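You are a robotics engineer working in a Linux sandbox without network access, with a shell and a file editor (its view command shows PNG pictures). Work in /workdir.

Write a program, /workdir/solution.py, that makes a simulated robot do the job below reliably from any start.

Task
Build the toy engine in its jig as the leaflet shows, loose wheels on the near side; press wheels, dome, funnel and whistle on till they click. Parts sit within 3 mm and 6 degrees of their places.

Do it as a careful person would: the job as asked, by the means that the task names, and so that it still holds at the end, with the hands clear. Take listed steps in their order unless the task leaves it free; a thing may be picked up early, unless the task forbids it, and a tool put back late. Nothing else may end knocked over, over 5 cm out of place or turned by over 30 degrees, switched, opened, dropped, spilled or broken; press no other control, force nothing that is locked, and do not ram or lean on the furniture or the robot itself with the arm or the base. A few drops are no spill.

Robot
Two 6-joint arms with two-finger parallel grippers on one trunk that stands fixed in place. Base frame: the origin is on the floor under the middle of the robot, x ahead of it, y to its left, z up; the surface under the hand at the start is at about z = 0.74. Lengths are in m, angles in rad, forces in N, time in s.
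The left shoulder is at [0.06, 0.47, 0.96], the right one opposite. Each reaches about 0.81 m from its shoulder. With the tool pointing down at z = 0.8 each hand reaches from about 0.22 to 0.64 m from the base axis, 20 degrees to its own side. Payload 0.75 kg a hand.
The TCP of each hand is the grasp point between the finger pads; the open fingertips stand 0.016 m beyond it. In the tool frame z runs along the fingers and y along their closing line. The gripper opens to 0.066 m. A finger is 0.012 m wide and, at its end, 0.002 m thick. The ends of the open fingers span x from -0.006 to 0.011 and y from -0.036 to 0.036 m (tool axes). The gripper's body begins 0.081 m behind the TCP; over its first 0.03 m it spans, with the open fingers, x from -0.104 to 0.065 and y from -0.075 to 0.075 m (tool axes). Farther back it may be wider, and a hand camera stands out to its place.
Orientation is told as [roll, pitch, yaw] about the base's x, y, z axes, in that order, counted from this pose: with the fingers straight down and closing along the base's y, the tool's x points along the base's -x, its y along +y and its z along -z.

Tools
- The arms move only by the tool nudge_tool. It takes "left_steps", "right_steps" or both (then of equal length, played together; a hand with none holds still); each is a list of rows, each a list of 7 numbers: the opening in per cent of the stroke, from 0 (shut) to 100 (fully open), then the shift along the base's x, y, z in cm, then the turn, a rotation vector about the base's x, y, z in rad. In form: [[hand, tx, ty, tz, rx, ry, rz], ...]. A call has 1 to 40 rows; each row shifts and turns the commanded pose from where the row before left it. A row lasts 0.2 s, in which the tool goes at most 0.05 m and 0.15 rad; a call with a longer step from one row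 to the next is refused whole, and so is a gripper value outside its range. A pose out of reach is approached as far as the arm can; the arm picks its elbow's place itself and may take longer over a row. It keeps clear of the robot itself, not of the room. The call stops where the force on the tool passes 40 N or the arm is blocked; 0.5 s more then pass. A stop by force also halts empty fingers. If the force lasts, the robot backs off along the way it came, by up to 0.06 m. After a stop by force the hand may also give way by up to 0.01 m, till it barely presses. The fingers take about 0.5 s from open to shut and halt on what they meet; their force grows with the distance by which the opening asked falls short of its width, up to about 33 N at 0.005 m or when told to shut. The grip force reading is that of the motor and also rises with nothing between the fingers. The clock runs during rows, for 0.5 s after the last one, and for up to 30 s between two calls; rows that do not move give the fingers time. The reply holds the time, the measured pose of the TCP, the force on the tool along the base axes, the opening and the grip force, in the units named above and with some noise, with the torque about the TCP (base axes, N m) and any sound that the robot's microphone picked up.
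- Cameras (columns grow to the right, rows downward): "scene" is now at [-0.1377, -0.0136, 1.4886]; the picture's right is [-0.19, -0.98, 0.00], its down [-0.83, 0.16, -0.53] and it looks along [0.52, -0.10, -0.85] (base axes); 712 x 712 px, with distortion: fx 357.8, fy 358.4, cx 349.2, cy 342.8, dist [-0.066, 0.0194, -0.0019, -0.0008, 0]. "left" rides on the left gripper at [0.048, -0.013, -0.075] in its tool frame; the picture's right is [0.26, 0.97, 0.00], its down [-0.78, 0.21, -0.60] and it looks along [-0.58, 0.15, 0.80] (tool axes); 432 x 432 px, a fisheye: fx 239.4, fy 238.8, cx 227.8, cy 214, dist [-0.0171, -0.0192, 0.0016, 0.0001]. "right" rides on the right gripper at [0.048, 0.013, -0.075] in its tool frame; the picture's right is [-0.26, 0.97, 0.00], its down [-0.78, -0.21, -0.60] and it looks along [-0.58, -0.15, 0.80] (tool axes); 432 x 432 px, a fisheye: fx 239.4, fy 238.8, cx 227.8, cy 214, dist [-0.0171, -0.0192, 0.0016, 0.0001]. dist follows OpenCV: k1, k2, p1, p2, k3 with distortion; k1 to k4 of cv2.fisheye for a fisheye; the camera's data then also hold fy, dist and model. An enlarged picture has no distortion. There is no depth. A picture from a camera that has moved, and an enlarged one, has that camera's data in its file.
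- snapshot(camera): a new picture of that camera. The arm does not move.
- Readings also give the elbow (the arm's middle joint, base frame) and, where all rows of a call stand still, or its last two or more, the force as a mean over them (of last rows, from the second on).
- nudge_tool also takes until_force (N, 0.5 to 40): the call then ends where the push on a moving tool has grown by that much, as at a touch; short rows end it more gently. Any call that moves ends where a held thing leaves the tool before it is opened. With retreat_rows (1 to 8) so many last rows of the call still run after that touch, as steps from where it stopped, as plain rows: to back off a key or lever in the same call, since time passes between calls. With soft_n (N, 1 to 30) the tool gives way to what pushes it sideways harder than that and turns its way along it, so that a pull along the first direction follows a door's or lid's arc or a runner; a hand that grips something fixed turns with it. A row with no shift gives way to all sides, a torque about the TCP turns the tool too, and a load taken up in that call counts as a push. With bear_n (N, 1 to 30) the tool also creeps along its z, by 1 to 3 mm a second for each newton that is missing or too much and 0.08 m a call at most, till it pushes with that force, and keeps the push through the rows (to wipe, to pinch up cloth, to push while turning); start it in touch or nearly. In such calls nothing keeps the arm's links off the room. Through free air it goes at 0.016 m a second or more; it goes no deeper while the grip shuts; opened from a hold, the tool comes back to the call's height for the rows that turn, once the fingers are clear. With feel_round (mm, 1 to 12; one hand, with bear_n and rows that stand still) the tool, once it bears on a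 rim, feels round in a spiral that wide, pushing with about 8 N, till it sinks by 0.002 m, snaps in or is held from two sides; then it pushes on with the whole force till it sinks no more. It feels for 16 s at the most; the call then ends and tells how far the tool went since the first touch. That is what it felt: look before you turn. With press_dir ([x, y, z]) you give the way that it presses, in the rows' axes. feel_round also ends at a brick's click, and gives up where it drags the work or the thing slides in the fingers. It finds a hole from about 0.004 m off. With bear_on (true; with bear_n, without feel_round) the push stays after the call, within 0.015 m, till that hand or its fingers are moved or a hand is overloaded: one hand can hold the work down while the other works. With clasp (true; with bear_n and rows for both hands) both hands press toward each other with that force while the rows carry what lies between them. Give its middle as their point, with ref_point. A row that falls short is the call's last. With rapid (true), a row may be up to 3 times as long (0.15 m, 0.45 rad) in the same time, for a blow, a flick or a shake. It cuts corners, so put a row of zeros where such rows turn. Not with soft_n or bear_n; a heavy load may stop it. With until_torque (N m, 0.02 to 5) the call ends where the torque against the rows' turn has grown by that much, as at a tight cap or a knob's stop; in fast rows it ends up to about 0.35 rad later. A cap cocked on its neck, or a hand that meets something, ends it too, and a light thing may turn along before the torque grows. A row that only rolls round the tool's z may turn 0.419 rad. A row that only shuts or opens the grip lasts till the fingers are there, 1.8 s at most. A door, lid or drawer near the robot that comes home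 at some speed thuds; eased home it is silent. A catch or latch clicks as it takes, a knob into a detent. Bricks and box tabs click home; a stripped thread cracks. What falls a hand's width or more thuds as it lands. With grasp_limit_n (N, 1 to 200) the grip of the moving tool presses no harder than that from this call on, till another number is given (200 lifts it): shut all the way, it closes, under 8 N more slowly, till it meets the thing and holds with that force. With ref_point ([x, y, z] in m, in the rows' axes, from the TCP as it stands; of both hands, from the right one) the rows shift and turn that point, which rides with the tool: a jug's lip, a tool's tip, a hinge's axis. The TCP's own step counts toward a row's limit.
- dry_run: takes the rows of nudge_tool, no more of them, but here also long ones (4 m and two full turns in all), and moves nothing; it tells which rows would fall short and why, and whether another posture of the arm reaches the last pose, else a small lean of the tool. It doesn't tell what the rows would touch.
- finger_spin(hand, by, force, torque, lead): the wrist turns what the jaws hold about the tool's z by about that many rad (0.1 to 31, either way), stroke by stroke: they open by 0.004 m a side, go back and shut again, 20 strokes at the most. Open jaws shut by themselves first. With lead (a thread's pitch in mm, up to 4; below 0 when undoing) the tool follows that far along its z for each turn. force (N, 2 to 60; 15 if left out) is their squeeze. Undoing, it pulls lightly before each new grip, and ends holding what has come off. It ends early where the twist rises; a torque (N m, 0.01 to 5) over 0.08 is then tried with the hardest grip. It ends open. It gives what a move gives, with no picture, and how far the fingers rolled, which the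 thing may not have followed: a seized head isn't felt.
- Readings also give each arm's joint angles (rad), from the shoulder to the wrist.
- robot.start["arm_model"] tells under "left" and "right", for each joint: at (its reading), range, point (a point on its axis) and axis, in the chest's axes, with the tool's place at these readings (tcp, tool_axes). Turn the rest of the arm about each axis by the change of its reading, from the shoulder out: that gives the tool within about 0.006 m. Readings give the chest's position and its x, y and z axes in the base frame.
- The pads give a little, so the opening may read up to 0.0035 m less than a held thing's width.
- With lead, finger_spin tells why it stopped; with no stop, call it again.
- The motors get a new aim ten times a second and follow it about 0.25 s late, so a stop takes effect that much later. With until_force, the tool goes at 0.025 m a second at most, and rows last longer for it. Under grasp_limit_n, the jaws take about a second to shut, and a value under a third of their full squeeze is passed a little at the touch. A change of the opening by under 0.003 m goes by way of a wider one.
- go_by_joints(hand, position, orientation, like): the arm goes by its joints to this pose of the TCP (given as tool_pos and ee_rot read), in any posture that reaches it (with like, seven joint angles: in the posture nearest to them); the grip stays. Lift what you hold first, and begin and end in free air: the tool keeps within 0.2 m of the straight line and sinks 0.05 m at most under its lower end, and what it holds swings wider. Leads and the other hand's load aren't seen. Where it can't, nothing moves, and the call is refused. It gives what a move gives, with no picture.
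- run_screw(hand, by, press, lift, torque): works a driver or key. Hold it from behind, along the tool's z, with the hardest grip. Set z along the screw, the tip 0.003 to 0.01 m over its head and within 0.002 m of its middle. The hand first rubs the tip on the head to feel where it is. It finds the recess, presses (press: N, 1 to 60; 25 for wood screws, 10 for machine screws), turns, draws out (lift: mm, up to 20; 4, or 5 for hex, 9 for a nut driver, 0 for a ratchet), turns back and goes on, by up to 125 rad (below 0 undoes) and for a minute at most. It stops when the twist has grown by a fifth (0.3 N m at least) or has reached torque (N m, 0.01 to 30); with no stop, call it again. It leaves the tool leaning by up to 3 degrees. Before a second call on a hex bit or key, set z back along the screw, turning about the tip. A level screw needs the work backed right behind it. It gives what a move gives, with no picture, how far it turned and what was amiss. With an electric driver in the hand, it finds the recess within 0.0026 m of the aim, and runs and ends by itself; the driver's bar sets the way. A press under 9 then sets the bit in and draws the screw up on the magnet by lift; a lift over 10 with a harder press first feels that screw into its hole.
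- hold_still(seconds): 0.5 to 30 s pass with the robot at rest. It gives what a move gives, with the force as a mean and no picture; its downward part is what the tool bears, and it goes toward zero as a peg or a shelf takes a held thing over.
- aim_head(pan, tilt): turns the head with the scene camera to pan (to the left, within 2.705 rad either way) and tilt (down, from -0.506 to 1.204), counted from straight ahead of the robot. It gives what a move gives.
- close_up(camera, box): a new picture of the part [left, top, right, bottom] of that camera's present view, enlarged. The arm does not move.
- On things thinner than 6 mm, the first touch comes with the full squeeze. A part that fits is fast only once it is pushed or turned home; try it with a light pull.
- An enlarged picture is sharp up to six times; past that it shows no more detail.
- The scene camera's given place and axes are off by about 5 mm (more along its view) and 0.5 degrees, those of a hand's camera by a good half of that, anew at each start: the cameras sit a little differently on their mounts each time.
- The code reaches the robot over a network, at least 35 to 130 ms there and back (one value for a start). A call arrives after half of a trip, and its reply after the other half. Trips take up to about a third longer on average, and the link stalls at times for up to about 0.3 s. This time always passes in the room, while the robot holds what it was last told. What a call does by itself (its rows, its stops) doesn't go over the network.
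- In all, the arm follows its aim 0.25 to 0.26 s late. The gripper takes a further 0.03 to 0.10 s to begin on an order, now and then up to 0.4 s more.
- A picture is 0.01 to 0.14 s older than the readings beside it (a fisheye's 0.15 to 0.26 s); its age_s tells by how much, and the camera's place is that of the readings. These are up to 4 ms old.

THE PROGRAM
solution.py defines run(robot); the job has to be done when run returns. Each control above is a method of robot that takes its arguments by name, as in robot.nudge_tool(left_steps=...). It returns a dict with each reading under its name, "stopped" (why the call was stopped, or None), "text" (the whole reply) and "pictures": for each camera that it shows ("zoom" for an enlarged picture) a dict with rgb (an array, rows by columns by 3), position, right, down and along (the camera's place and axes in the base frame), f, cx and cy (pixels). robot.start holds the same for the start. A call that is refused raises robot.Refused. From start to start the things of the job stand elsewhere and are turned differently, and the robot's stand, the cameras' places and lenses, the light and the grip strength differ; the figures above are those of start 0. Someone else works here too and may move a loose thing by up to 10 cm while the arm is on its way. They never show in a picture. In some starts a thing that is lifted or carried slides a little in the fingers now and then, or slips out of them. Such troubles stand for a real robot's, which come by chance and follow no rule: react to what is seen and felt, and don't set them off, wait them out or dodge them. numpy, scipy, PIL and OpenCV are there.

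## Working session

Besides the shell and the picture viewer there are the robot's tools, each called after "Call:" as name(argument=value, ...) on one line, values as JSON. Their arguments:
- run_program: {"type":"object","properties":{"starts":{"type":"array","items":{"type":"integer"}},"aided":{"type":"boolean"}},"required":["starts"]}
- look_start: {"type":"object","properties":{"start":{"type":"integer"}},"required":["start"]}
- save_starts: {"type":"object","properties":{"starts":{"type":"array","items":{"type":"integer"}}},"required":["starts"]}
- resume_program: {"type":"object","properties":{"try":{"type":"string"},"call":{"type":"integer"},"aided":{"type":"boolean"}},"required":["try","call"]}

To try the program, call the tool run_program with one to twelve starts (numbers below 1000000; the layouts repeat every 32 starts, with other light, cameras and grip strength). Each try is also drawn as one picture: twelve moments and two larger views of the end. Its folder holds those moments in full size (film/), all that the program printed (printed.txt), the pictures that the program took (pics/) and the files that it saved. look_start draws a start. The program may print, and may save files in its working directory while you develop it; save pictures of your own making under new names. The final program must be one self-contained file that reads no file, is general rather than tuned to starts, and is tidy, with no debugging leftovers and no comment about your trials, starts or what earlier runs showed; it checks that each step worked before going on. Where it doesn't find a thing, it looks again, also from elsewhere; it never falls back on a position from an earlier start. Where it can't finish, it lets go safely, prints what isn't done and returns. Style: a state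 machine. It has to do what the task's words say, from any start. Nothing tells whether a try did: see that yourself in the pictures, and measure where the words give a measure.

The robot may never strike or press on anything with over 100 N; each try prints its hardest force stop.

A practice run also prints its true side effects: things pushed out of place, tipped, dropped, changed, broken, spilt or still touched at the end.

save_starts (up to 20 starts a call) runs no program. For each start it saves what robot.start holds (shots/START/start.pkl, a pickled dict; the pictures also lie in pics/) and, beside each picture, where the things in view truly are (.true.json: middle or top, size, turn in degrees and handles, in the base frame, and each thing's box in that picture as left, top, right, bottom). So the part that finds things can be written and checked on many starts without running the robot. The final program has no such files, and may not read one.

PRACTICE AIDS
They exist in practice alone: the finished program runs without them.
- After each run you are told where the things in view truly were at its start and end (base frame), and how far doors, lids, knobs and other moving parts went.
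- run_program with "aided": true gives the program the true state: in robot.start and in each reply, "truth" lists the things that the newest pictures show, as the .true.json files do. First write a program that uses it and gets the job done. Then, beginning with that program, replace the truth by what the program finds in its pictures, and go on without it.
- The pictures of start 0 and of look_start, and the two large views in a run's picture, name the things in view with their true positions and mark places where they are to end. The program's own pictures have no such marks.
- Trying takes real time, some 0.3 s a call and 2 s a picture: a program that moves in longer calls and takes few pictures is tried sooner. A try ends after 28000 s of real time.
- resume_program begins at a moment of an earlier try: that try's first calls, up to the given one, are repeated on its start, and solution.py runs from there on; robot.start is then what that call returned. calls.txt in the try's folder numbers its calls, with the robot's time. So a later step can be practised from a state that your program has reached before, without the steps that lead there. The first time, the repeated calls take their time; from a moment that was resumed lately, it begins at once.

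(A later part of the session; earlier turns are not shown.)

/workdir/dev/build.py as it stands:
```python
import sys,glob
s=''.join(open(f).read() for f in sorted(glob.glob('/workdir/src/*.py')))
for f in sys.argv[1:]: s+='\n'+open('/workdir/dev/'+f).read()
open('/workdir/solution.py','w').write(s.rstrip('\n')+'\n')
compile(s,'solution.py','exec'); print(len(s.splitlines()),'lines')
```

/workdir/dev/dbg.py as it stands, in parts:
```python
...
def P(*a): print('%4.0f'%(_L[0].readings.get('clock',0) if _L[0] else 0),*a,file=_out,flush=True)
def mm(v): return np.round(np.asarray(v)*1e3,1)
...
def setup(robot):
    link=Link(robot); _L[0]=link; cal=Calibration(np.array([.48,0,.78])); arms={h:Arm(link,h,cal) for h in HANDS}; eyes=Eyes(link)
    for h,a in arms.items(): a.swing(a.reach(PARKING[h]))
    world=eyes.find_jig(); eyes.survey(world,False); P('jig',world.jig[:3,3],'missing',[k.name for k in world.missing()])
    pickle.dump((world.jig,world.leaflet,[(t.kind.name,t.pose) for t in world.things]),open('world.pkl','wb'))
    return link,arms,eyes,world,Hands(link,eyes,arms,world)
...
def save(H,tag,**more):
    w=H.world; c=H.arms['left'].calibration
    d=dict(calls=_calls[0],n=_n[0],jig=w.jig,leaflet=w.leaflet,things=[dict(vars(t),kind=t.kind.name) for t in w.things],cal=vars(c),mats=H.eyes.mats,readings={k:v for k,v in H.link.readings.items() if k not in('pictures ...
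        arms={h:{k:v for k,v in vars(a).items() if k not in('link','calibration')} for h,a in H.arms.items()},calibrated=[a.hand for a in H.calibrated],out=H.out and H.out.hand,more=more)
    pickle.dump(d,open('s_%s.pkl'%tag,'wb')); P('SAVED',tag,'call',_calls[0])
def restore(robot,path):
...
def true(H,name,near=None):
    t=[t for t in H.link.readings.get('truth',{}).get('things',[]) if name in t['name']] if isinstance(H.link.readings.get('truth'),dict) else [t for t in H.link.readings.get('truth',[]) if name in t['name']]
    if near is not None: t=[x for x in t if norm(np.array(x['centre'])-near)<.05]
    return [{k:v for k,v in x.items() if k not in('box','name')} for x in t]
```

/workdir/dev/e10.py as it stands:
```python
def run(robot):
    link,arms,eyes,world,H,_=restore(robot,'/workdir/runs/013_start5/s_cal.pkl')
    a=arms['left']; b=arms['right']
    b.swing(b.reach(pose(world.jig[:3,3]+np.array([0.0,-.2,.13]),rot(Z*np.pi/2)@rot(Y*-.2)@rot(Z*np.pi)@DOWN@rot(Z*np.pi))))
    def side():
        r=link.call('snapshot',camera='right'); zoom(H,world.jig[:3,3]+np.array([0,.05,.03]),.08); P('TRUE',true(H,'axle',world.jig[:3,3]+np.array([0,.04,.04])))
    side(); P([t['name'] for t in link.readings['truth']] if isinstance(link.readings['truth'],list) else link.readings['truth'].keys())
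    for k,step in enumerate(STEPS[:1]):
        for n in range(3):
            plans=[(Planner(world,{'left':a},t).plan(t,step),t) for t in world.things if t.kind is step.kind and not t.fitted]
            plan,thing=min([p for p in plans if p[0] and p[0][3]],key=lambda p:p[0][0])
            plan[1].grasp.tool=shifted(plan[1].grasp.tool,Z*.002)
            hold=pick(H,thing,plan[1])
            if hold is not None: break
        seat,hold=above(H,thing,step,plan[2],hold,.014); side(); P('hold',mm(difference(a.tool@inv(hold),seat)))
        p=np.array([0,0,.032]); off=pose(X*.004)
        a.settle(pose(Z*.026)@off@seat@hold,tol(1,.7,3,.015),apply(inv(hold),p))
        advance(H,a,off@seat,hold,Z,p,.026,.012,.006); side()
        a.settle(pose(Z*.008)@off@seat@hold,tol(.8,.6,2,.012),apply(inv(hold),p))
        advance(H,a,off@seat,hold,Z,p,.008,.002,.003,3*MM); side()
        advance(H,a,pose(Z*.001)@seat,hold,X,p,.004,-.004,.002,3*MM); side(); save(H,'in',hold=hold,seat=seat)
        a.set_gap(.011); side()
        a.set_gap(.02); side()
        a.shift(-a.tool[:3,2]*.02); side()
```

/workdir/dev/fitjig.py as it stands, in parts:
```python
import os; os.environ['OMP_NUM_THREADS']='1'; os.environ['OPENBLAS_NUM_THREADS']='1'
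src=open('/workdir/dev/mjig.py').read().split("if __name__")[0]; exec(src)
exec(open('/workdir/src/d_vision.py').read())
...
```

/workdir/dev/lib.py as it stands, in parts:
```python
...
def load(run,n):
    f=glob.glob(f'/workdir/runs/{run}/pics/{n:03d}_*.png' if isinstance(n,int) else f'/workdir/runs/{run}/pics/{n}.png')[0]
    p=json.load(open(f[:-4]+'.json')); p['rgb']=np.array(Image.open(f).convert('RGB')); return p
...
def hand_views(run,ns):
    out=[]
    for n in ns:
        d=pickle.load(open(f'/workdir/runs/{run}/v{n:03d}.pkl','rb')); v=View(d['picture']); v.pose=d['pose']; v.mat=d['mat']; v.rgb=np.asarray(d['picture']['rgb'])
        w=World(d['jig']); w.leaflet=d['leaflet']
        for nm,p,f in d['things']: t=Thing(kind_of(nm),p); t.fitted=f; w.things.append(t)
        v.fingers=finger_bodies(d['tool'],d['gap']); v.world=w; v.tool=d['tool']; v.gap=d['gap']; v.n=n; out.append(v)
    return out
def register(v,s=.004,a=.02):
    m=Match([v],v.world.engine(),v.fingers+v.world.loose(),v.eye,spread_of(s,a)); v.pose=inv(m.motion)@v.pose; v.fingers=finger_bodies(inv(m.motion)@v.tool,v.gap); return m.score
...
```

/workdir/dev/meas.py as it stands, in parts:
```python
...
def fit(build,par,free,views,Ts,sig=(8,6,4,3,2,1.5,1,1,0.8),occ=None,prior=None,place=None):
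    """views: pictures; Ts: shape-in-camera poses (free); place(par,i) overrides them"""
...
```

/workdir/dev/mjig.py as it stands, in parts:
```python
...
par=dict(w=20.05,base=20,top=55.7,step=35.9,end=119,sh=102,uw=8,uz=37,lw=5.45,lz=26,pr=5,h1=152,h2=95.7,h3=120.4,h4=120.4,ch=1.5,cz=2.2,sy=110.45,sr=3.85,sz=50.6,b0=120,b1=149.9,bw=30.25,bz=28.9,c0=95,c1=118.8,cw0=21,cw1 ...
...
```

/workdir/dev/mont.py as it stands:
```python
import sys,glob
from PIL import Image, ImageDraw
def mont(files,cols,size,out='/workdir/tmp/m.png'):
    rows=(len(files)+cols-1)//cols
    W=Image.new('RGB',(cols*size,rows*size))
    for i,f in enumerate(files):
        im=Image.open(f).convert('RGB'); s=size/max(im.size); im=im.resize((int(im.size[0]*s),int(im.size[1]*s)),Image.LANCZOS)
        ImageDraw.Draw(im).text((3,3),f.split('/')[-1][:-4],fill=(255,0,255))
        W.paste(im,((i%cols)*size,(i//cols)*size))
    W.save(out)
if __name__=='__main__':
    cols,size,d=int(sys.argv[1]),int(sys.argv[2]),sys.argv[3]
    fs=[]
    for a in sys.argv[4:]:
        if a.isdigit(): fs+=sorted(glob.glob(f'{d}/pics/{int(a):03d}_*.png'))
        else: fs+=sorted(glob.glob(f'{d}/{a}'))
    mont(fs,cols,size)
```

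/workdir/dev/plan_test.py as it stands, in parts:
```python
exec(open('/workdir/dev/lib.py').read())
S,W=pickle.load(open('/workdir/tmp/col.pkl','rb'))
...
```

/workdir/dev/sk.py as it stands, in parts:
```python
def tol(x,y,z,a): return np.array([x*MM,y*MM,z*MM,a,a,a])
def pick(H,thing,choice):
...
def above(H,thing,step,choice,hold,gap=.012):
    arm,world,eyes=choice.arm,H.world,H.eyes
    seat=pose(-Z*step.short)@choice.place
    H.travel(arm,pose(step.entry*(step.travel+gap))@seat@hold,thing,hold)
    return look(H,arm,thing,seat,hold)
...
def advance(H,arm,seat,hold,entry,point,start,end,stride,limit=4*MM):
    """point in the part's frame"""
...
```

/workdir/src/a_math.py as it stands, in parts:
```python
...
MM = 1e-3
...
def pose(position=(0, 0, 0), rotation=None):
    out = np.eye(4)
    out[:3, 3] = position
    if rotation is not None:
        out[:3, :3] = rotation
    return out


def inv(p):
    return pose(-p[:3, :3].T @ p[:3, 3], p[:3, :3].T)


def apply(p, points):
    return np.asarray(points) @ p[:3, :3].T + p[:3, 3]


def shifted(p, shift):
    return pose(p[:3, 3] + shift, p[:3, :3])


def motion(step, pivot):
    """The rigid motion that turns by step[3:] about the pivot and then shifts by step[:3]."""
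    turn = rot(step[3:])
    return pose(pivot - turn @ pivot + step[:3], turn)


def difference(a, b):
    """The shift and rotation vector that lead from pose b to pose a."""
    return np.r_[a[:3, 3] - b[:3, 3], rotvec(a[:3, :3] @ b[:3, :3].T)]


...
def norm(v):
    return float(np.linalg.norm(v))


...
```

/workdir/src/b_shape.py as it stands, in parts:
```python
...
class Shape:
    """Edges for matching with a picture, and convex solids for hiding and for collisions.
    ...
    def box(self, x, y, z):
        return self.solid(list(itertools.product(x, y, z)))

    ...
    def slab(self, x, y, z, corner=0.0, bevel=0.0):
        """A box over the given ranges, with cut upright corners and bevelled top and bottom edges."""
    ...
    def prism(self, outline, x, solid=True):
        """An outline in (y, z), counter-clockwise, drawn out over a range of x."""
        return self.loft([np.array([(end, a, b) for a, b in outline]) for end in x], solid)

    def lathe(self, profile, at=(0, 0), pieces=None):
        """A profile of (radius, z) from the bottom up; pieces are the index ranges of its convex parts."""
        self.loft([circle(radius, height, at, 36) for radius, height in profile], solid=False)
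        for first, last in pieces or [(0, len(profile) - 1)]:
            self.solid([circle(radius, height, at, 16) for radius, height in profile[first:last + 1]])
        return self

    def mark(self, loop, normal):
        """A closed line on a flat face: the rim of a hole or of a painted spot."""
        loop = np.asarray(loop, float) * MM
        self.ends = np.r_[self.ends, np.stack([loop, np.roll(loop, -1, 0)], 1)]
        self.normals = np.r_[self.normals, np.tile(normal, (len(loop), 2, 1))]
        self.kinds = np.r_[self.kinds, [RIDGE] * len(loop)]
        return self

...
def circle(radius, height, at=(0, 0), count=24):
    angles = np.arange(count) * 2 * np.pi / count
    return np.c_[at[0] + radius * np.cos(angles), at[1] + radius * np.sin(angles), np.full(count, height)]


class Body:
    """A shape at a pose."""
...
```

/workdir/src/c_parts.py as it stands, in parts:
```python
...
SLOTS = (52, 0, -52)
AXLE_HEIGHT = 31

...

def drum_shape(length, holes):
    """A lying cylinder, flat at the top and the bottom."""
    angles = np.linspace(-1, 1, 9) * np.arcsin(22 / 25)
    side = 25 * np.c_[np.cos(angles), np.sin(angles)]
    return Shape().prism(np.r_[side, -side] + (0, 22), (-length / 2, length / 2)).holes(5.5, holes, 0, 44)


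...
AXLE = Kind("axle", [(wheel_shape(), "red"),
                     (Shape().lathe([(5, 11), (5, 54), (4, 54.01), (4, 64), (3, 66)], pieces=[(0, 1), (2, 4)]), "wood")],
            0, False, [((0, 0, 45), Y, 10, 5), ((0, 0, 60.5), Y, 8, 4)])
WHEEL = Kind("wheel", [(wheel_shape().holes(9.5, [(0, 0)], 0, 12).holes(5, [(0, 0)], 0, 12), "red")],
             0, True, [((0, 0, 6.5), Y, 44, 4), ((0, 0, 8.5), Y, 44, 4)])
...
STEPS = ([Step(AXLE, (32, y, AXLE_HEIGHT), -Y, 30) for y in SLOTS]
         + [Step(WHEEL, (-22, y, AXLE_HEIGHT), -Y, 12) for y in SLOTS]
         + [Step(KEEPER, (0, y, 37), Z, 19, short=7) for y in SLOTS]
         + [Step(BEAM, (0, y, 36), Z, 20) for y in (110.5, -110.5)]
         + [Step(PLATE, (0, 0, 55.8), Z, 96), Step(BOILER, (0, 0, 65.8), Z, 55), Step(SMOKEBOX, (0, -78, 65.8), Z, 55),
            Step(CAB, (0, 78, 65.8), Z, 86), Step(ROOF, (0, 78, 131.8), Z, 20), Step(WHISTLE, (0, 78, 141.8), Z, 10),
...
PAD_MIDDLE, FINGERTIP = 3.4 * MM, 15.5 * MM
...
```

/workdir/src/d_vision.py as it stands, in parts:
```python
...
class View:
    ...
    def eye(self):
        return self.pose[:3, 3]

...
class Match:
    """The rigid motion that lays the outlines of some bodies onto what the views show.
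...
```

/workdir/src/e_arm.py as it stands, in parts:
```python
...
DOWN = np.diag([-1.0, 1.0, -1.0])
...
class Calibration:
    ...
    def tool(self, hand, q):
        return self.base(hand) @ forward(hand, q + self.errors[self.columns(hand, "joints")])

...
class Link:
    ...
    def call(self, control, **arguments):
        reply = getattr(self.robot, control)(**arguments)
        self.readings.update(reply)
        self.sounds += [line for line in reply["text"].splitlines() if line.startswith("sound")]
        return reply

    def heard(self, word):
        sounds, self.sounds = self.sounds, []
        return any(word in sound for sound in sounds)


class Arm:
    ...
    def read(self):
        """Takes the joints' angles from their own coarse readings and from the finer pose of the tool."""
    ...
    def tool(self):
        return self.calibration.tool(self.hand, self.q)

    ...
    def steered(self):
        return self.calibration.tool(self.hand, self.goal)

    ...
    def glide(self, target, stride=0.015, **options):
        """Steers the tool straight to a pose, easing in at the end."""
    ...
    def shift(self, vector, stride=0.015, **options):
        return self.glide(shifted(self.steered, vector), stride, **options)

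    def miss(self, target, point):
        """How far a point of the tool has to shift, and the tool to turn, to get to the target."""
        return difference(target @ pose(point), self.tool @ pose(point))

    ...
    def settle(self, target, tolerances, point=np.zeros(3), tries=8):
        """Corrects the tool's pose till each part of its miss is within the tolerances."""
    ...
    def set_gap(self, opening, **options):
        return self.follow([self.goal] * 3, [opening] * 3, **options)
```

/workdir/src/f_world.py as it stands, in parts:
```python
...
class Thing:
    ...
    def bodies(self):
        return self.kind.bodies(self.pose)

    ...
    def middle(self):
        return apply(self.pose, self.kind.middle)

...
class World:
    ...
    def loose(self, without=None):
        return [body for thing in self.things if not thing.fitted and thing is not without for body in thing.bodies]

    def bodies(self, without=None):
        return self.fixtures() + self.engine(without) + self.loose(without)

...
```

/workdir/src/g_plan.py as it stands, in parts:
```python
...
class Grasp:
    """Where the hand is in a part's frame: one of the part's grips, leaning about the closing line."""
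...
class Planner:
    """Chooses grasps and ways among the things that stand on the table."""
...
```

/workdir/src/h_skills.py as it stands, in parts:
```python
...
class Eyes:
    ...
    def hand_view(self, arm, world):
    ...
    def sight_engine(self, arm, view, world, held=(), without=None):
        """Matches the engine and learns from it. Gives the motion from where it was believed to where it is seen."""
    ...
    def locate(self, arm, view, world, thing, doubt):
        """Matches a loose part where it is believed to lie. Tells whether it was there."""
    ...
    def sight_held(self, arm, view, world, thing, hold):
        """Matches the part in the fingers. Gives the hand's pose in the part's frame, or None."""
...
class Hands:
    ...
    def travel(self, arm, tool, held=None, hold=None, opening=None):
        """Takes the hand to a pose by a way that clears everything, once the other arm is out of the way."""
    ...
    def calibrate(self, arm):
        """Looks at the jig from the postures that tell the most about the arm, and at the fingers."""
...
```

```bash
cd /workdir && cat dev/meas.py | cut -c1-220; cat dev/mjig.py | cut -c1-260
```

```text
"""multi-view parametric edge fit, for measuring dimensions"""
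import json,glob,pickle
from PIL import Image
for f in ('a_math','b_shape'): exec(open(f'/workdir/src/{f}.py').read())
np.set_printoptions(precision=2,suppress=True,linewidth=170)
def load(run,n):
    f=glob.glob(f'/workdir/runs/{run}/pics/{n:03d}_*.png' if isinstance(n,int) else f'/workdir/runs/{run}/pics/{n}.png')[0]
    p={k:(np.array(v) if isinstance(v,list) else v) for k,v in json.load(open(f[:-4]+'.json')).items()}
    p['rgb']=np.array(Image.open(f).convert('RGB'))
    U,_,V=np.linalg.svd(np.c_[p['right'],p['down'],p['along']]); p['T']=pose(p['position'],U@V); return p
def prj(p,C):
    x,y,z=C.T
    if p.get('model')=='fisheye':
        r=np.hypot(x,y); th=np.arctan2(r,z); k=p['dist']; t=th*(1+k[0]*th**2+k[1]*th**4+k[2]*th**6+k[3]*th**8)/np.maximum(r,1e-9)
        return np.stack([p['f']*x*t+p['cx'],p['fy']*y*t+p['cy']],-1)
    a,b=x/z,y/z
    if 'dist' not in p: return np.stack([p['f']*a+p['cx'],p['f']*b+p['cy']],-1)
    k1,k2,p1,p2,k3=p['dist']; r2=a*a+b*b; s=1+k1*r2+k2*r2*r2
    return np.stack([p['f']*(a*s+2*p1*a*b+p2*(r2+2*a*a))+p['cx'],p['fy']*(b*s+p1*(r2+2*b*b)+2*p2*a*b)+p['cy']],-1)
def samples(p,shape,T,occ=(),sp=5):
    """T: shape in camera frame"""
    eye=inv(T)[:3,3]; mid=shape.ends.mean(1); fr=np.einsum('ekj,ej->ek',shape.normals,eye-mid)>0
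    use=np.where(shape.kinds==SMOOTH,fr[:,0]!=fr[:,1],np.where(shape.kinds==RIDGE,fr.any(1),fr.all(1)))
    use&=apply(T,mid)[:,2]>0.01
    idx=np.flatnonzero(use); L=np.linalg.norm(prj(p,apply(T,shape.ends[idx,0]))-prj(p,apply(T,shape.ends[idx,1])),axis=1)
    n=np.minimum(np.floor(L/sp+np.random.RandomState(0).rand(len(L))).astype(int),300); e=np.repeat(idx,n); t=np.concatenate([(np.arange(k)+.5)/k for k in n if k])
    P=apply(T,pts(shape,e,t)); ok=~Body(shape,T).hides(np.zeros(3),P)
    for o in occ: ok&=~o.hides(np.zeros(3),P,skin=-0.5*MM)
    uv=prj(p,P); N=p['rgb'].shape[0]; ok&=(uv>3).all(1)&(uv<N-4).all(1)&(P[:,2]>0.01)
    e,t,P,uv=e[ok],t[ok],P[ok],uv[ok]
    d=unit(prj(p,P+1e-4*unit((shape.ends[e,1]-shape.ends[e,0])@T[:3,:3].T))-uv)
    return e,t,uv,np.c_[d[:,1],-d[:,0]]
def pts(shape,e,t): return shape.ends[e,0]*(1-t[:,None])+shape.ends[e,1]*t[:,None]
def profile(p,uv,nr,L):
    if 'im' not in p: p['im']=cv2.GaussianBlur(np.sqrt(p['rgb'].astype(np.float32)+8)*22,(0,0),0.7)
    s=np.arange(-L-1,L+1.1,0.5); tg=np.c_[-nr[:,1],nr[:,0]]; v=0
    for k in (-2,-1,0,1,2):
        q=(uv[:,None]+nr[:,None]*s[None,:,None]+k*tg[:,None]).astype(np.float32)
        v=v+cv2.remap(p['im'],q[...,0],q[...,1],cv2.INTER_LINEAR,borderMode=cv2.BORDER_REPLICATE)/5
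    g=np.linalg.norm(v[:,2:]-v[:,:-2],axis=2); a,b,c=g[:,:-2],g[:,1:-1],g[:,2:]
    pk=(b>a)&(b>=c)&(b>2.0); off=s[2:-2]+np.where(pk,0.25*(a-c)/np.minimum(a-2*b+c,-1e-6),0)
    return off,np.where(pk,b/(b+8),0)
def draw(p,uv,w=None,scale=1):
    im=cv2.resize(p['rgb'],None,fx=scale,fy=scale,interpolation=cv2.INTER_CUBIC)
    for i,(u,v) in enumerate(uv):
        cv2.circle(im,(int(((u+.5)*scale-.5)*16),int(((v+.5)*scale-.5)*16)),14,(0,255,0) if w is None or w[i]>0.1 else (255,0,255),-1,cv2.LINE_AA,4)
    return im
def fit(build,par,free,views,Ts,sig=(8,6,4,3,2,1.5,1,1,0.8),occ=None,prior=None,place=None):
    """views: pictures; Ts: shape-in-camera poses (free); place(par,i) overrides them"""
    par=dict(par); Ts=[T.copy() for T in Ts]; p0=dict(par); T0=[T.copy() for T in Ts]
    for s in sig:
        fr=free if s<=3 else []
        sh=build(par); alt=[build({**par,k:par[k]+0.02}) for k in fr]; n=len(fr); npose=0 if place else 6
        H=np.zeros((n+npose*len(views),)*2); g=np.zeros(len(H)); info=[]
        for i,(p,T) in enumerate(zip(views,Ts)):
            if place: T=Ts[i]=place(par,i)
            e,t,uv,nr=samples(p,sh,T,occ[i] if occ else ()); P=apply(T,pts(sh,e,t)); c=P.mean(0)
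            off,st=profile(p,uv,nr,int(3*s+2)); k=st*np.exp(-off**2/(2*s*s)); w=k.sum(1); r=(k*off).sum(1)/(w+1e-9); w=w/(w+0.15)
            J=np.zeros((len(e),len(H)))
            for j,a in enumerate(alt): J[:,j]=((prj(p,apply(place({**par,fr[j]:par[fr[j]]+0.02},i) if place else T,pts(a,e,t)))-uv)*nr).sum(1)/0.02
            for j in range(npose): J[:,n+6*i+j]=((prj(p,apply(motion(np.eye(6)[j]*1e-5,c),P))-uv)*nr).sum(1)/1e-5
            H+=J.T@(J*w[:,None]); g+=J.T@(w*r); info.append((c,uv,w,r))
            if npose:
                pr=np.array(prior[i] if prior else [.02]*3+[.1]*3)/max(1,s); sl=slice(n+6*i,n+6*i+6)
                H[sl,sl]+=np.diag(1/pr**2); d=T0[i]@inv(T); g[sl]+=np.r_[apply(d,c)-c,rotvec(d[:3,:3])]/pr**2
        for j,k in enumerate(fr): H[j,j]+=2; g[j]+=1*(p0[k]-par[k])
        if not len(H): continue
        x=np.linalg.solve(H,g)
        for j,k in enumerate(fr): par[k]+=x[j]
        for i in range(len(views) if npose else 0): Ts[i]=motion(x[n+6*i:n+6*i+6],info[i][0])@Ts[i]
    sd=np.sqrt(np.diag(np.linalg.inv(H)))
    if free: print({k:(round(float(par[k]),2),round(float(sd[j]),2)) for j,k in enumerate(free)})
    return par,Ts,info
def sheet(views,info,cols=3,size=640,out='/workdir/tmp/m.png'):
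    rows=(len(views)+cols-1)//cols; W=Image.new('RGB',(cols*size,rows*size))
    for i,(p,f) in enumerate(zip(views,info)): W.paste(Image.fromarray(draw(p,f[1],f[2],size/p['rgb'].shape[0])),((i%cols)*size,(i//cols)*size))
    W.save(out)
exec(open('/workdir/dev/meas.py').read())
par=dict(w=20.05,base=20,top=55.7,step=35.9,end=119,sh=102,uw=8,uz=37,lw=5.45,lz=26,pr=5,h1=152,h2=95.7,h3=120.4,h4=120.4,ch=1.5,cz=2.2,sy=110.45,sr=3.85,sz=50.6,b0=120,b1=149.9,bw=30.25,bz=28.9,c0=95,c1=118.8,cw0=21,cw1=30.25,ckz=28.9,scy=135,scr=3,bbw=20,bev
def build(p):
    g=type('o',(),p); s=Shape()
    o=[(-g.end,g.base),(g.end,g.base),(g.end,g.step),(g.sh,g.step),(g.sh,g.top)]
    for c in (52,0,-52): o+=[(c+g.uw,g.top),(c+g.uw,g.uz),(c+g.lw,g.uz),(c+g.lw,g.lz),(c-g.lw,g.lz),(c-g.lw,g.uz),(c-g.uw,g.uz),(c-g.uw,g.top)]
    o+=[(-g.sh,g.top),(-g.sh,g.step),(-g.end,g.step)]
    s.prism(o,(-g.w,g.w),solid=False)
    def box(x,y,z): s.solid(list(itertools.product(x,y,z)))
    W=(-g.w,g.w); box(W,(-g.end,g.end),(g.base,g.lz))
    for a,b,c,d in ((-g.end,-52-g.lw,-g.sh,-52-g.uw),(-52+g.lw,-g.lw,-52+g.uw,-g.uw),(g.lw,52-g.lw,g.uw,52-g.uw),(52+g.lw,g.end,52+g.uw,g.sh)):
        box(W,(a,b),(g.lz-1,g.step)); box(W,(c,d),(g.step-1,g.top))
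    s.slab((-g.bbw,g.bbw),(-g.end,g.end),(0,g.base))
    for y,h in ((78,g.h1),(26,g.h2),(-26,g.h3),(-78,g.h4)): s.lathe([(g.pr,g.top-1),(g.pr,h-g.cz),(g.pr-g.ch,h)],(0,y))
    for k in (1,-1):
        s.lathe([(g.sr,g.step-1),(g.sr,g.sz-2),(g.sr-1.3,g.sz)],(0,k*g.sy))
        s.slab((-g.bw,g.bw),sorted((k*g.b0,k*g.b1)),(0,g.bz)); s.mark(circle(g.scr,g.bz+.3,(0,k*g.scy)),Z)
        for j in (1,-1): s.slab(sorted((j*g.cw0,j*g.cw1)),sorted((k*g.c0,k*g.c1)),(0,g.ckz))
    return s
if __name__=='__main__':
    J=pose([.4805,-.1975,.74],rot(Z*0.0))
    V=[load('005_start0',n) for n in (13,14,15)]+[load('002_start0',8)]+[load('004_start0',n) for n in (4,10,15,21,26)]
    _,Ts,info=fit(build,par,[],V,[inv(p['T'])@J for p in V],sig=(20,16,12,10,8,8,6,6,4,4,3,2,2))
    sheet(V,info)
    pickle.dump(Ts,open('/workdir/tmp/Ts.pkl','wb'))
    for p,T in zip(V,Ts): d=difference(J@inv(T),p['T']); print(d[:3]*1000,d[3:]/DEG)
```

```bash
cd /workdir && cat > tmp/t.py <<'E'
exec(open('/workdir/dev/lib.py').read())
_sv=dict(globals())
src=open('/workdir/dev/meas.py').read().replace("for f in ('a_math','b_shape'): exec(open(f'/workdir/src/{f}.py').read())","")
exec(src)
s=open('/workdir/dev/mjig.py').read().split('\n',1)[1].split("if __name__")[0].replace('(0,g.base)','(g.z0,g.base)').replace('(0,g.bz)','(g.z1,g.bz)').replace('(0,g.ckz)','(g.z1,g.ckz)')
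exec(s); par.update(z0=-1,z1=-1)
V=[];Ts=[];occ=[]
for run in ('013_start5','012_start1','012_start6','012_start3','012_start7'):
    for v in hand_views(run,range(2,8)):
        if register(v)<.9: continue
        p=pickle.load(open(f'/workdir/runs/{run}/v{v.n:03d}.pkl','rb'))['picture']; p['rgb']=np.asarray(p['rgb']); V.append(p); Ts.append(inv(v.pose)@v.world.jig)
        occ.append([Body(b.shape,inv(v.pose)@b.pose) for b in v.fingers+v.world.loose()])
print(len(V))
free=[k for k in par if k not in('top','bev')]
p2,Ts,info=fit(build,par,free,V,Ts,sig=(3,2,1.5,1,1,.8),occ=occ)
E
python3 tmp/t.py
```

```text
28
{'w': (20.35, 0.03), 'base': (19.15, 0.14), 'step': (35.53, 0.13), 'end': (118.61, 0.1), 'sh': (102.3, 0.08), 'uw': (8.01, 0.03), 'uz': (36.81, 0.12), 'lw': (5.43, 0.05), 'lz': (25.82, 0.15), 'pr': (4.96, 0.03), 'h1': (151.18, 0.17), 'h2': (94.42, 0.15), 'h3': (119.28, 0.18), 'h4': (119.16, 0.15), 'ch': (-0.08, 0.06), 'cz': (2.05, 0.7), 'sy': (110.52, 0.1), 'sr': (3.82, 0.07), 'sz': (50.65, 0.17), 'b0': (119.71, 0.1), 'b1': (150.26, 0.12), 'bw': (30.1, 0.06), 'bz': (28.81, 0.11), 'c0': (95.26, 0.1), 'c1': (119.16, 0.12), 'cw0': (21.13, 0.09), 'cw1': (30.02, 0.07), 'ckz': (28.43, 0.12), 'scy': (135.61, 0.18), 'scr': (2.71, 0.11), 'bbw': (18.49, 0.14), 'z0': (-2.42, 0.26), 'z1': (-1.49, 0.18)}
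```

```bash
cd /workdir && python3 - <<'E'
s=open('src/c_parts.py').read()
a=s.index('AXLE_HEIGHT = 31'); b=s.index('def drum_shape')
s=s[:a]+'''AXLE_HEIGHT = 33


def jig_shape():
    """The jig with the chassis in it. The engine runs along y, with the tall peg at the plus end."""
    outline = [(-119, 22), (119, 22), (119, 38), (102, 38), (102, 58)]
    for y in SLOTS:
        outline += [(y + 8, 58), (y + 8, 39), (y + 5.5, 39), (y + 5.5, 28),
                    (y - 5.5, 28), (y - 5.5, 39), (y - 8, 39), (y - 8, 58)]
    shape = Shape().prism(outline + [(-102, 58), (-102, 38), (-119, 38)], (-20, 20), solid=False)
    shape.slab((-20, 20), (-119, 119), (0, 22)).box((-20, 20), (-119, 119), (22, 28))
    for lower, upper in (((-119, -57.5), (-102, -60)), ((-46.5, -5.5), (-44, -8)),
                         ((5.5, 46.5), (8, 44)), ((57.5, 119), (60, 102))):
        shape.box((-20, 20), lower, (27, 38)).box((-20, 20), upper, (37, 58))
    for y, top in ((78, 154), (26, 97.6), (-26, 122.2), (-78, 122.2)):
        shape.lathe([(5, 57), (5, top - 2.2), (3.5, top)], (0, y))
    for end in (1, -1):
        shape.lathe([(3.9, 37), (3.9, 51), (2.6, 53)], (0, end * 110.5))
        shape.slab((-30.1, 30.1), sorted((end * 120, end * 150)), (0, 31)).mark(circle(2.9, 31.3, (0, end * 135.3)), Z)
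        for side in (1, -1):
            shape.slab(sorted((side * 21, side * 30.1)), sorted((end * 95, end * 119)), (0, 31))
    return shape


'''+s[b:]
for x,y in (('(0, y, 37)','(0, y, 39)'),('(0, y, 36)','(0, y, 38)'),('55.8)','58)'),('65.8)','68)'),('131.8)','134)'),('141.8)','144)'),('109.8)','112)'),('((0, 0, 45), Y, 10, 5), ((0, 0, 60.5), Y, 8, 4)','((0, 0, 45), Y, 10, 5), ((0, 0, 62.5), Y, 8, 4)')):
    assert x in s,x
    s=s.replace(x,y)
open('src/c_parts.py','w').write(s)
E
cat > dev/e11.py <<'E'
def run(robot):
    link,arms,eyes,world,H=setup(robot)
    a=arms['left']; H.calibrate(a); save(H,'cal')
    ax=min([t for t in world.things if t.kind is AXLE],key=lambda t:norm(t.middle[:2]-(.45,.25)))
    wh=min([t for t in world.things if t.kind is WHEEL],key=lambda t:norm(t.middle[:2]-(.42,.3)))
    g=Grasp(WHEEL.grips[0],0)
    H.travel(a,pose(ax.middle+Z*.07,DOWN)); v=eyes.hand_view(a,world); eyes.locate(a,v,world,ax,.003)
    for n in range(2):
        hold=pick(H,wh,Planner(world,arms,wh).pick(a,g,WHEEL,wh.pose))
        if hold is not None: break
    c=Planner(world,arms,wh).pick(a,g,WHEEL,shifted(ax.pose,Z*.07)); seat=shifted(c.place,-Z*.016)
    H.travel(a,pose(Z*.03-a.tool[:3,0]*0)@seat@hold,wh,hold)
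    t=pose(Z*.03)@seat@hold; a.glide(shifted(t,t[:3,0]*-.04))
    v=eyes.hand_view(a,world); new=eyes.sight_held(a,v,world,wh,hold); P('held',v.number,mm(difference(inv(new),inv(hold)))); hold=new
    old=ax.pose; wh.pose=a.tool@inv(hold); P(eyes.locate(a,v,world,ax,.001),mm(difference(ax.pose,old))); seat=ax.pose@inv(old)@seat
    a.glide(pose(Z*.016)@seat@hold); p=inv(hold)[:3,3]
    a.settle(pose(Z*.014)@seat@hold,tol(.5,.5,1.5,.012),p)
    advance(H,a,seat,hold,Z,np.zeros(3),.014,.008,.002,2.5*MM)
    a.set_gap(.056); v=eyes.hand_view(a,world); P(true(H,'wheel',ax.middle))
    a.shift(Z*.03); a.set_gap(0); save(H,'on',seat=seat)
    t=pose(apply(seat,(0,0,.006))+Z*(.006+FINGERTIP)-a.tool[:3,0]*PAD_MIDDLE,a.tool[:3,:3])
    a.glide(shifted(t,Z*.01)); a.settle(shifted(t,Z*.008),tol(.7,.7,2,.02))
    for k in range(14):
        a.shift(-Z*(.002 if k<5 else .003)); v=eyes.hand_view(a,world)
        P('press',mm(a.tool[2,3]-t[2,3]),'lag',mm(a.tool[2,3]-a.steered[2,3]),'F',link.readings['left_force'],[(x['centre'],x['tilt']) for x in true(H,'wheel',ax.middle)])
    a.shift(Z*.07)
E
python3 dev/build.py dbg.py sk.py e11.py
```

```text
1596 lines
```

Call:
run_program(starts=[5], aided=true)

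```text
start 5: the program ran to its end; ended at 146 s after 113 calls; force stops 0; side effects: none; picture: runs/015_start5/film.png
truly, at the start (base frame, m): wheeled axle middle [0.278, 0.414, 0.773], turned -28.0 degrees; walnut keeper middle [0.596, 0.196, 0.749], turned 84.0 degrees; wheeled axle middle [0.232, 0.303, 0.773], turned -97.0 degrees; walnut keeper middle [0.347, 0.292, 0.749], turned 25.0 degrees; wheeled axle middle [0.498, 0.184, 0.773], turned 42.0 degrees; walnut keeper middle [0.247, 0.163, 0.749], turned -153.0 degrees; yellow buffer beam middle [0.595, 0.28, 0.75], turned 6.0 degrees; yellow buffer beam middle [0.255, 0.096, 0.75], turned -30.0 degrees; walnut footplate middle [0.34, 0.071, 0.745], turned -83.0 degrees; green boiler middle [0.58, -0.105, 0.762], turned -90.0 degrees; black smokebox middle [0.313, -0.252, 0.762], turned -66.0 degrees; blue cab middle [0.429, -0.333, 0.773], turned -97.0 degrees; white cab roof middle [0.565, 0.077, 0.745], turned 39.0 degrees; loose red wheel middle [0.422, 0.281, 0.746], turned -44.0 degrees; loose red wheel middle [0.397, 0.362, 0.746], turned 59.0 degrees; loose red wheel middle [0.257, 0.495, 0.746], turned 179.0 degrees
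truly, at the end (base frame, m): wheeled axle middle [0.278, 0.414, 0.773], turned -28.0 degrees; walnut keeper middle [0.596, 0.196, 0.749], turned 84.0 degrees; wheeled axle middle [0.232, 0.303, 0.773], turned -97.0 degrees; walnut keeper middle [0.347, 0.292, 0.749], turned 25.0 degrees; wheeled axle middle [0.507, 0.178, 0.773], turned 41.0 degrees; walnut keeper middle [0.247, 0.163, 0.749], turned -153.0 degrees; yellow buffer beam middle [0.595, 0.28, 0.75], turned 6.0 degrees; yellow buffer beam middle [0.255, 0.096, 0.75], turned -30.0 degrees; walnut footplate middle [0.34, 0.071, 0.745], turned -83.0 degrees; green boiler middle [0.58, -0.105, 0.762], turned -90.0 degrees; black smokebox middle [0.313, -0.252, 0.762], turned -66.0 degrees; blue cab middle [0.429, -0.333, 0.773], turned -97.0 degrees; white cab roof middle [0.565, 0.077, 0.745], turned 39.0 degrees; loose red wheel middle [0.507, 0.178, 0.801], turned -46.0 degrees; loose red wheel middle [0.397, 0.362, 0.746], turned 59.0 degrees; loose red wheel middle [0.257, 0.495, 0.746], turned 179.0 degrees
```

```bash
cd /workdir && cut -c1-260 runs/015_start5/o.txt
```

```text
   8 jig [0.42 0.06 0.74] missing []
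  75 SAVED cal call 33
  86 locate v9 True 1.00 [ 0.4 -1.5  0.2  0.   0.   0. ] z 0.2
  88 locate v10 True 1.00 [-0.2  0.   0.3  0.   0.   0. ] z 0.5
  92 at grasp True [-0.7 -0.4  0.4 -1.9  7.8 -3.5]
  95 closed gap 43.0 miss [-2.7 -1.5 -1.1 -5.5  9.2 -8.9] 30.5
  96 lifted gap 43.0
 102 held 11 [-0.9 -0.  -1.9  4.7 10.8  0.8]
 102 True [-0.3 -0.1 -0.3  0.   0.   0. ]
 106  adv left 12.1 lag -1.7 miss [  0.5   0.2 -12.1  -2.4   1.6   1.5] F [-1.4, 1.6, 0.8] gap 42.9
 106  adv left 11.3 lag -0.5 miss [ -0.2   0.6 -11.3  -0.6   4.3   1.5] F [-0.6, 0.3, 1.8] gap 42.9
 107  adv left 10.1 lag 0.3 miss [ -0.8   0.1 -10.1  -0.1   5.1   2. ] F [0.8, -0.6, 2.2] gap 42.9
 108  adv left 7.3 lag -0.5 miss [-0.1 -0.4 -7.3 -0.3  4.8  2. ] F [0.3, -2.0, 1.9] gap 42.9
 110 [{'centre': [0.498, 0.184, 0.773], 'size': [0.044, 0.044, 0.066], 'yaw': 42.0, 'tilt': 0, 'foot_top_z': [0.74, 0.806]}, {'centre': [0.498, 0.183, 0.802], 'size': [0.044, 0.042, 0.012], 'yaw': -45.0, 'tilt': 0, 'foot_top_z': [0.796, 0.808]}]
 113 SAVED on call 66
 119 press 5.8 lag -0.6 F [0.7, 0.7, 2.0] [([0.498, 0.184, 0.773], 0), ([0.498, 0.183, 0.802], 0)]
 121 press 4.2 lag -0.3 F [-0.5, 0.3, 1.6] [([0.498, 0.184, 0.773], 0), ([0.498, 0.183, 0.802], 0)]
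 123 press 2.5 lag 0.0 F [-0.2, 1.1, 2.0] [([0.498, 0.184, 0.773], 0), ([0.498, 0.183, 0.802], 0)]
 125 press 1.3 lag 0.9 F [-0.1, -0.2, 4.0] [([0.498, 0.184, 0.773], 0), ([0.498, 0.183, 0.801], 1)]
 126 press 0.7 lag 2.3 F [-0.9, 0.4, 6.6] [([0.498, 0.183, 0.773], 0), ([0.499, 0.183, 0.801], 2)]
 128 press 0.5 lag 5.1 F [-5.5, 4.2, 9.1] [([0.499, 0.183, 0.773], 0), ([0.499, 0.183, 0.801], 2)]
 130 press 0.5 lag 8.1 F [-2.8, 1.6, 13.3] [([0.5, 0.183, 0.773], 1), ([0.5, 0.182, 0.801], 3)]
 132 press 0.9 lag 11.4 F [-0.8, 0.0, 16.2] [([0.501, 0.182, 0.774], 1), ([0.501, 0.181, 0.802], 3)]
 134 press 0.7 lag 14.3 F [-2.1, 1.8, 18.3] [([0.502, 0.181, 0.774], 1), ([0.502, 0.181, 0.802], 3)]
 136 press 0.7 lag 17.3 F [-1.7, 1.6, 21.4] [([0.503, 0.181, 0.773], 1), ([0.503, 0.18, 0.802], 3)]
 138 press 0.7 lag 20.3 F [-2.5, 1.5, 22.6] [([0.503, 0.18, 0.773], 1), ([0.504, 0.18, 0.801], 3)]
 140 press 0.5 lag 23.1 F [-2.8, 2.2, 25.0] [([0.504, 0.179, 0.773], 1), ([0.505, 0.179, 0.801], 3)]
 142 press 0.3 lag 25.9 F [-5.5, 3.4, 29.1] [([0.505, 0.179, 0.773], 1), ([0.506, 0.178, 0.801], 3)]
 144 press 0.3 lag 28.9 F [-5.2, 3.5, 31.0] [([0.507, 0.178, 0.773], 1), ([0.507, 0.177, 0.801], 3)]
 146 #113 nudge_tool heard: snap
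```

```bash
cd /workdir && sed -i 's/line.startswith("sound")/line.startswith("heard")/' src/e_arm.py && cat > dev/e12.py <<'E'
def run(robot):
    link,arms,eyes,world,H,m=restore(robot,'/workdir/runs/015_start5/s_on.pkl'); a=arms['left']; seat=m['seat']
    a.set_gap(.022)
    t=pose(apply(seat,(0,0,.006))+Z*(.006+FINGERTIP)-a.tool[:3,0]*PAD_MIDDLE,a.tool[:3,:3])
    a.glide(shifted(t,Z*.01)); a.settle(shifted(t,Z*.006),tol(.7,.7,2,.01))
    for k in range(22):
        a.shift(-Z*.0015); link.call('snapshot',camera='left')
        P('press',mm(a.tool[2,3]-t[2,3]),'lag',mm(a.tool[2,3]-a.steered[2,3]),'F',link.readings['left_force'],[(x['centre'],x['tilt']) for x in true(H,'wheel',seat[:3,3])][1:])
        if link.heard('snap'): break
    a.shift(Z*.05); link.call('close_up',camera='left',box=[130,60,330,260])
    wh=min([t for t in world.things if t.kind is WHEEL],key=lambda t:norm(t.middle[:2]-(.39,.37)))
    H.travel(a,pose(wh.middle+Z*.03+X*.0,DOWN)); link.call('close_up',camera='left',box=[130,60,330,260])
E
python3 dev/build.py dbg.py sk.py e12.py
```

```text
1582 lines
```

Call:
resume_program(try="015_start5", call=66, aided=true)

```text
start 5: the program ran to its end; ended at 126 s after 18 calls; force stops 0; side effects: none; picture: runs/016_start5/film.png
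truly, at the start (base frame, m): wheeled axle middle [0.278, 0.414, 0.773], turned -28.0 degrees; walnut keeper middle [0.596, 0.196, 0.749], turned 84.0 degrees; wheeled axle middle [0.232, 0.303, 0.773], turned -97.0 degrees; walnut keeper middle [0.347, 0.292, 0.749], turned 25.0 degrees; wheeled axle middle [0.498, 0.184, 0.773], turned 42.0 degrees; walnut keeper middle [0.247, 0.163, 0.749], turned -153.0 degrees; yellow buffer beam middle [0.595, 0.28, 0.75], turned 6.0 degrees; yellow buffer beam middle [0.255, 0.096, 0.75], turned -30.0 degrees; walnut footplate middle [0.34, 0.071, 0.745], turned -83.0 degrees; green boiler middle [0.58, -0.105, 0.762], turned -90.0 degrees; black smokebox middle [0.313, -0.252, 0.762], turned -66.0 degrees; blue cab middle [0.429, -0.333, 0.773], turned -97.0 degrees; white cab roof middle [0.565, 0.077, 0.745], turned 39.0 degrees; loose red wheel middle [0.422, 0.281, 0.746], turned -44.0 degrees; loose red wheel middle [0.397, 0.362, 0.746], turned 59.0 degrees; loose red wheel middle [0.257, 0.495, 0.746], turned 179.0 degrees
truly, at the end (base frame, m): wheeled axle middle [0.278, 0.414, 0.773], turned -28.0 degrees; walnut keeper middle [0.596, 0.196, 0.749], turned 84.0 degrees; wheeled axle middle [0.232, 0.303, 0.773], turned -97.0 degrees; walnut keeper middle [0.347, 0.292, 0.749], turned 25.0 degrees; wheeled axle middle [0.498, 0.184, 0.773], turned 42.0 degrees; walnut keeper middle [0.247, 0.163, 0.749], turned -153.0 degrees; yellow buffer beam middle [0.595, 0.28, 0.75], turned 6.0 degrees; yellow buffer beam middle [0.255, 0.096, 0.75], turned -30.0 degrees; walnut footplate middle [0.34, 0.071, 0.745], turned -83.0 degrees; green boiler middle [0.58, -0.105, 0.762], turned -90.0 degrees; black smokebox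 middle [0.313, -0.252, 0.762], turned -66.0 degrees; blue cab middle [0.429, -0.333, 0.773], turned -97.0 degrees; white cab roof middle [0.565, 0.077, 0.745], turned 39.0 degrees; loose red wheel middle [0.498, 0.184, 0.801], turned -45.0 degrees; loose red wheel middle [0.397, 0.362, 0.746], turned 59.0 degrees; loose red wheel middle [0.257, 0.495, 0.746], turned 179.0 degrees
```

```bash
cd /workdir && cut -c1-260 runs/016_start5/o.txt;  python3 - <<'E'
import glob,sys
sys.path.insert(0,'dev')
from mont import mont
z=sorted(glob.glob('runs/016_start5/pics/*_zoom.png'))
mont(z[-2:],2,450)
E
```

```text
 117 press 3.7 lag -0.6 F [1.4, -0.5, 1.3] [([0.498, 0.183, 0.802], 0)]
 118 press 2.9 lag 0.1 F [0.7, -1.0, 1.4] [([0.498, 0.183, 0.802], 0)]
 119 press 1.9 lag 0.6 F [-1.2, -0.1, 3.0] [([0.498, 0.183, 0.802], 1)]
 120 press 1.5 lag 1.6 F [-1.2, 0.7, 3.6] [([0.499, 0.183, 0.801], 1)]
 121 #79 nudge_tool heard: snap
 121 press 0.6 lag 2.3 F [-2.9, 0.9, 6.3] [([0.499, 0.183, 0.801], 0)]
```

View /workdir/tmp/m.png

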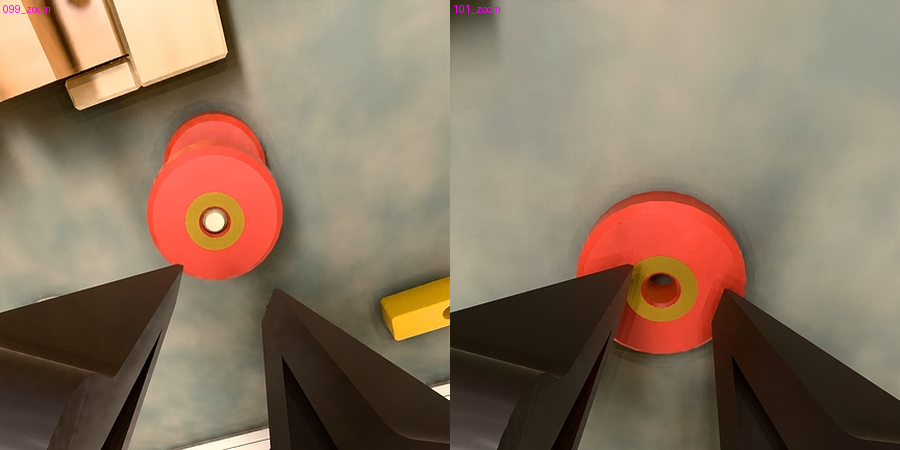

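```bash
cd /workdir && cat >> dev/sk.py <<'E'
def T(H,near):
    return [(x['centre'],x['tilt'],x['yaw']) for n in('axle','wheel') for x in true(H,n,near) if (x['size'][2]>.03)==(n=='axle')]
def sight_axle(H,arm,view,thing,held=()):
    w=H.world; R=w.jig[:3,:3]; pivot=apply(w.jig,(.02,apply(inv(w.jig),thing.middle)[1],.028))
    sp=np.array([[1.0*MM,0,0,0,0,0],[1*MM,0,0,0,.06,0],[0,.4*MM,0,0,0,0],[0,0,0,0,0,.015],[0,0,.3*MM,0,0,0]]).T
    m=Match([view],thing.bodies,view.fingers+list(held)+w.bodies(thing),pivot,np.kron(np.eye(2),R)@sp)
    p=m.motion@thing.pose
    P('axle v%d'%view.number,'%.2f'%m.score,m.count,'tip',mm(apply(inv(w.jig)@p,(0,0,.066))),'tilt %.1f'%np.degrees(np.arcsin(p[2,2])))
    return p
def take(H,step,hands,ok=lambda p:True):
    for n in range(3):
        plans=[(Planner(H.world,{h:H.arms[h] for h in hands},t).plan(t,step),t) for t in H.world.things if t.kind is step.kind and not t.fitted]
        plan,thing=min([p for p in plans if p[0] and p[0][3]],key=lambda p:p[0][0])
        P('PLAN',plan[0],thing.pose[:3,3],'tool z',plan[1].tool[:3,2],plan[2].tool[:3,2],'x',plan[2].tool[:3,0])
        hold=pick(H,thing,plan[1])
        if hold is not None: return thing,plan[2],hold
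def lay_axle(H,step):
    thing,choice,hold=take(H,step,['left']); a=choice.arm; world=H.world
    off=pose(X*.003); choice.place=off@choice.place
    seat,hold=above(H,thing,step,choice,hold,.012); p=np.array([0,0,.032]); pt=apply(inv(hold),p)
    a.glide(pose(Z*.028)@seat@hold); a.settle(pose(Z*.026)@seat@hold,tol(1,.8,3,.015),pt)
    a.glide(pose(Z*.010)@seat@hold,.008); a.settle(pose(Z*.008)@seat@hold,tol(1,.6,2,.012),pt)
    advance(H,a,seat,hold,Z,p,.008,.002,.003,3*MM); seat=inv(off)@seat
    advance(H,a,pose(Z*.0005)@seat,hold,X,p,.004,-.003,.002,2*MM)
    a.settle(pose(Z*.0003-X*min(0,a.miss(seat@hold,pt)[0]*-1))@seat@hold,tol(1,.6,.8,.02),pt,3)
    H.link.call('snapshot',camera='left'); P('before release',mm(a.miss(seat@hold,pt)),T(H,thing.middle*0+seat[:3,3]))
    a.set_gap(.013); thing.pose,thing.fitted=world.jig@step.place,True
    a.shift(-X*.015+Z*.01); view=H.eyes.hand_view(a,world); H.eyes.sight_engine(a,view,world,(),thing)
    thing.pose=sight_axle(H,a,view,thing); P('after',T(H,seat[:3,3]))
    return thing
E
cat > dev/e13.py <<'E'
def run(robot):
    link,arms,eyes,world,H,m=restore(robot,'/workdir/runs/015_start5/s_cal.pkl'); a=arms['left']
    axles=[lay_axle(H,s) for s in STEPS[:3]]; save(H,'axles')
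    step=STEPS[4]; ax=axles[1]
    thing,choice,hold=take(H,step,['left']); seat=choice.place
    H.travel(a,pose(-X*.025+Z*.03)@seat@hold,thing,hold)
    view=eyes.hand_view(a,world); new=eyes.sight_held(a,view,world,thing,hold); P('held',view.number,mm(difference(inv(new),inv(hold)))); hold=new
    held=thing.kind.bodies(a.tool@inv(hold)); eyes.sight_engine(a,view,world,held,thing); ax.pose=sight_axle(H,a,view,ax,held); P(T(H,ax.middle))
    save(H,'wheel',hold=hold,seat=seat,wheel=world.things.index(thing),axle=world.things.index(ax))
E
python3 dev/build.py dbg.py sk.py e13.py
```

```text
1609 lines
```

Call:
resume_program(try="015_start5", call=33, aided=true)

```text
start 5: the program ran to its end; ended at 244 s after 121 calls; force stops 0; side effects: en wheel2 is still touched; picture: runs/017_start5/film.png
truly, at the start (base frame, m): wheeled axle middle [0.278, 0.414, 0.773], turned -28.0 degrees; walnut keeper middle [0.596, 0.196, 0.749], turned 84.0 degrees; wheeled axle middle [0.232, 0.303, 0.773], turned -97.0 degrees; walnut keeper middle [0.347, 0.292, 0.749], turned 25.0 degrees; wheeled axle middle [0.498, 0.184, 0.773], turned 42.0 degrees; walnut keeper middle [0.247, 0.163, 0.749], turned -153.0 degrees; yellow buffer beam middle [0.595, 0.28, 0.75], turned 6.0 degrees; yellow buffer beam middle [0.255, 0.096, 0.75], turned -30.0 degrees; walnut footplate middle [0.34, 0.071, 0.745], turned -83.0 degrees; green boiler middle [0.58, -0.105, 0.762], turned -90.0 degrees; black smokebox middle [0.313, -0.252, 0.762], turned -66.0 degrees; blue cab middle [0.429, -0.333, 0.773], turned -97.0 degrees; white cab roof middle [0.565, 0.077, 0.745], turned 39.0 degrees; loose red wheel middle [0.422, 0.281, 0.746], turned -44.0 degrees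; loose red wheel middle [0.397, 0.362, 0.746], turned 59.0 degrees; loose red wheel middle [0.257, 0.495, 0.746], turned 179.0 degrees
truly, at the end (base frame, m): wheeled axle middle [0.429, 0.101, 0.775], turned -68.0 degrees; walnut keeper middle [0.596, 0.196, 0.749], turned 84.0 degrees; wheeled axle middle [0.429, 0.049, 0.774], turned -88.0 degrees; walnut keeper middle [0.347, 0.292, 0.749], turned 25.0 degrees; wheeled axle middle [0.429, -0.003, 0.774], turned -86.0 degrees; walnut keeper middle [0.247, 0.163, 0.749], turned -153.0 degrees; yellow buffer beam middle [0.595, 0.28, 0.75], turned 6.0 degrees; yellow buffer beam middle [0.255, 0.096, 0.75], turned -30.0 degrees; walnut footplate middle [0.34, 0.071, 0.745], turned -83.0 degrees; green boiler middle [0.58, -0.105, 0.762], turned -90.0 degrees; black smokebox middle [0.313, -0.252, 0.762], turned -66.0 degrees; blue cab middle [0.429, -0.333, 0.773], turned -97.0 degrees; white cab roof middle [0.565, 0.077, 0.745], turned 39.0 degrees; loose red wheel middle [0.422, 0.281, 0.746], turned -44.0 degrees; loose red wheel middle [0.376, 0.049, 0.801], turned 90.0 degrees; loose red wheel middle [0.257, 0.495, 0.746], turned 179.0 degrees
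```

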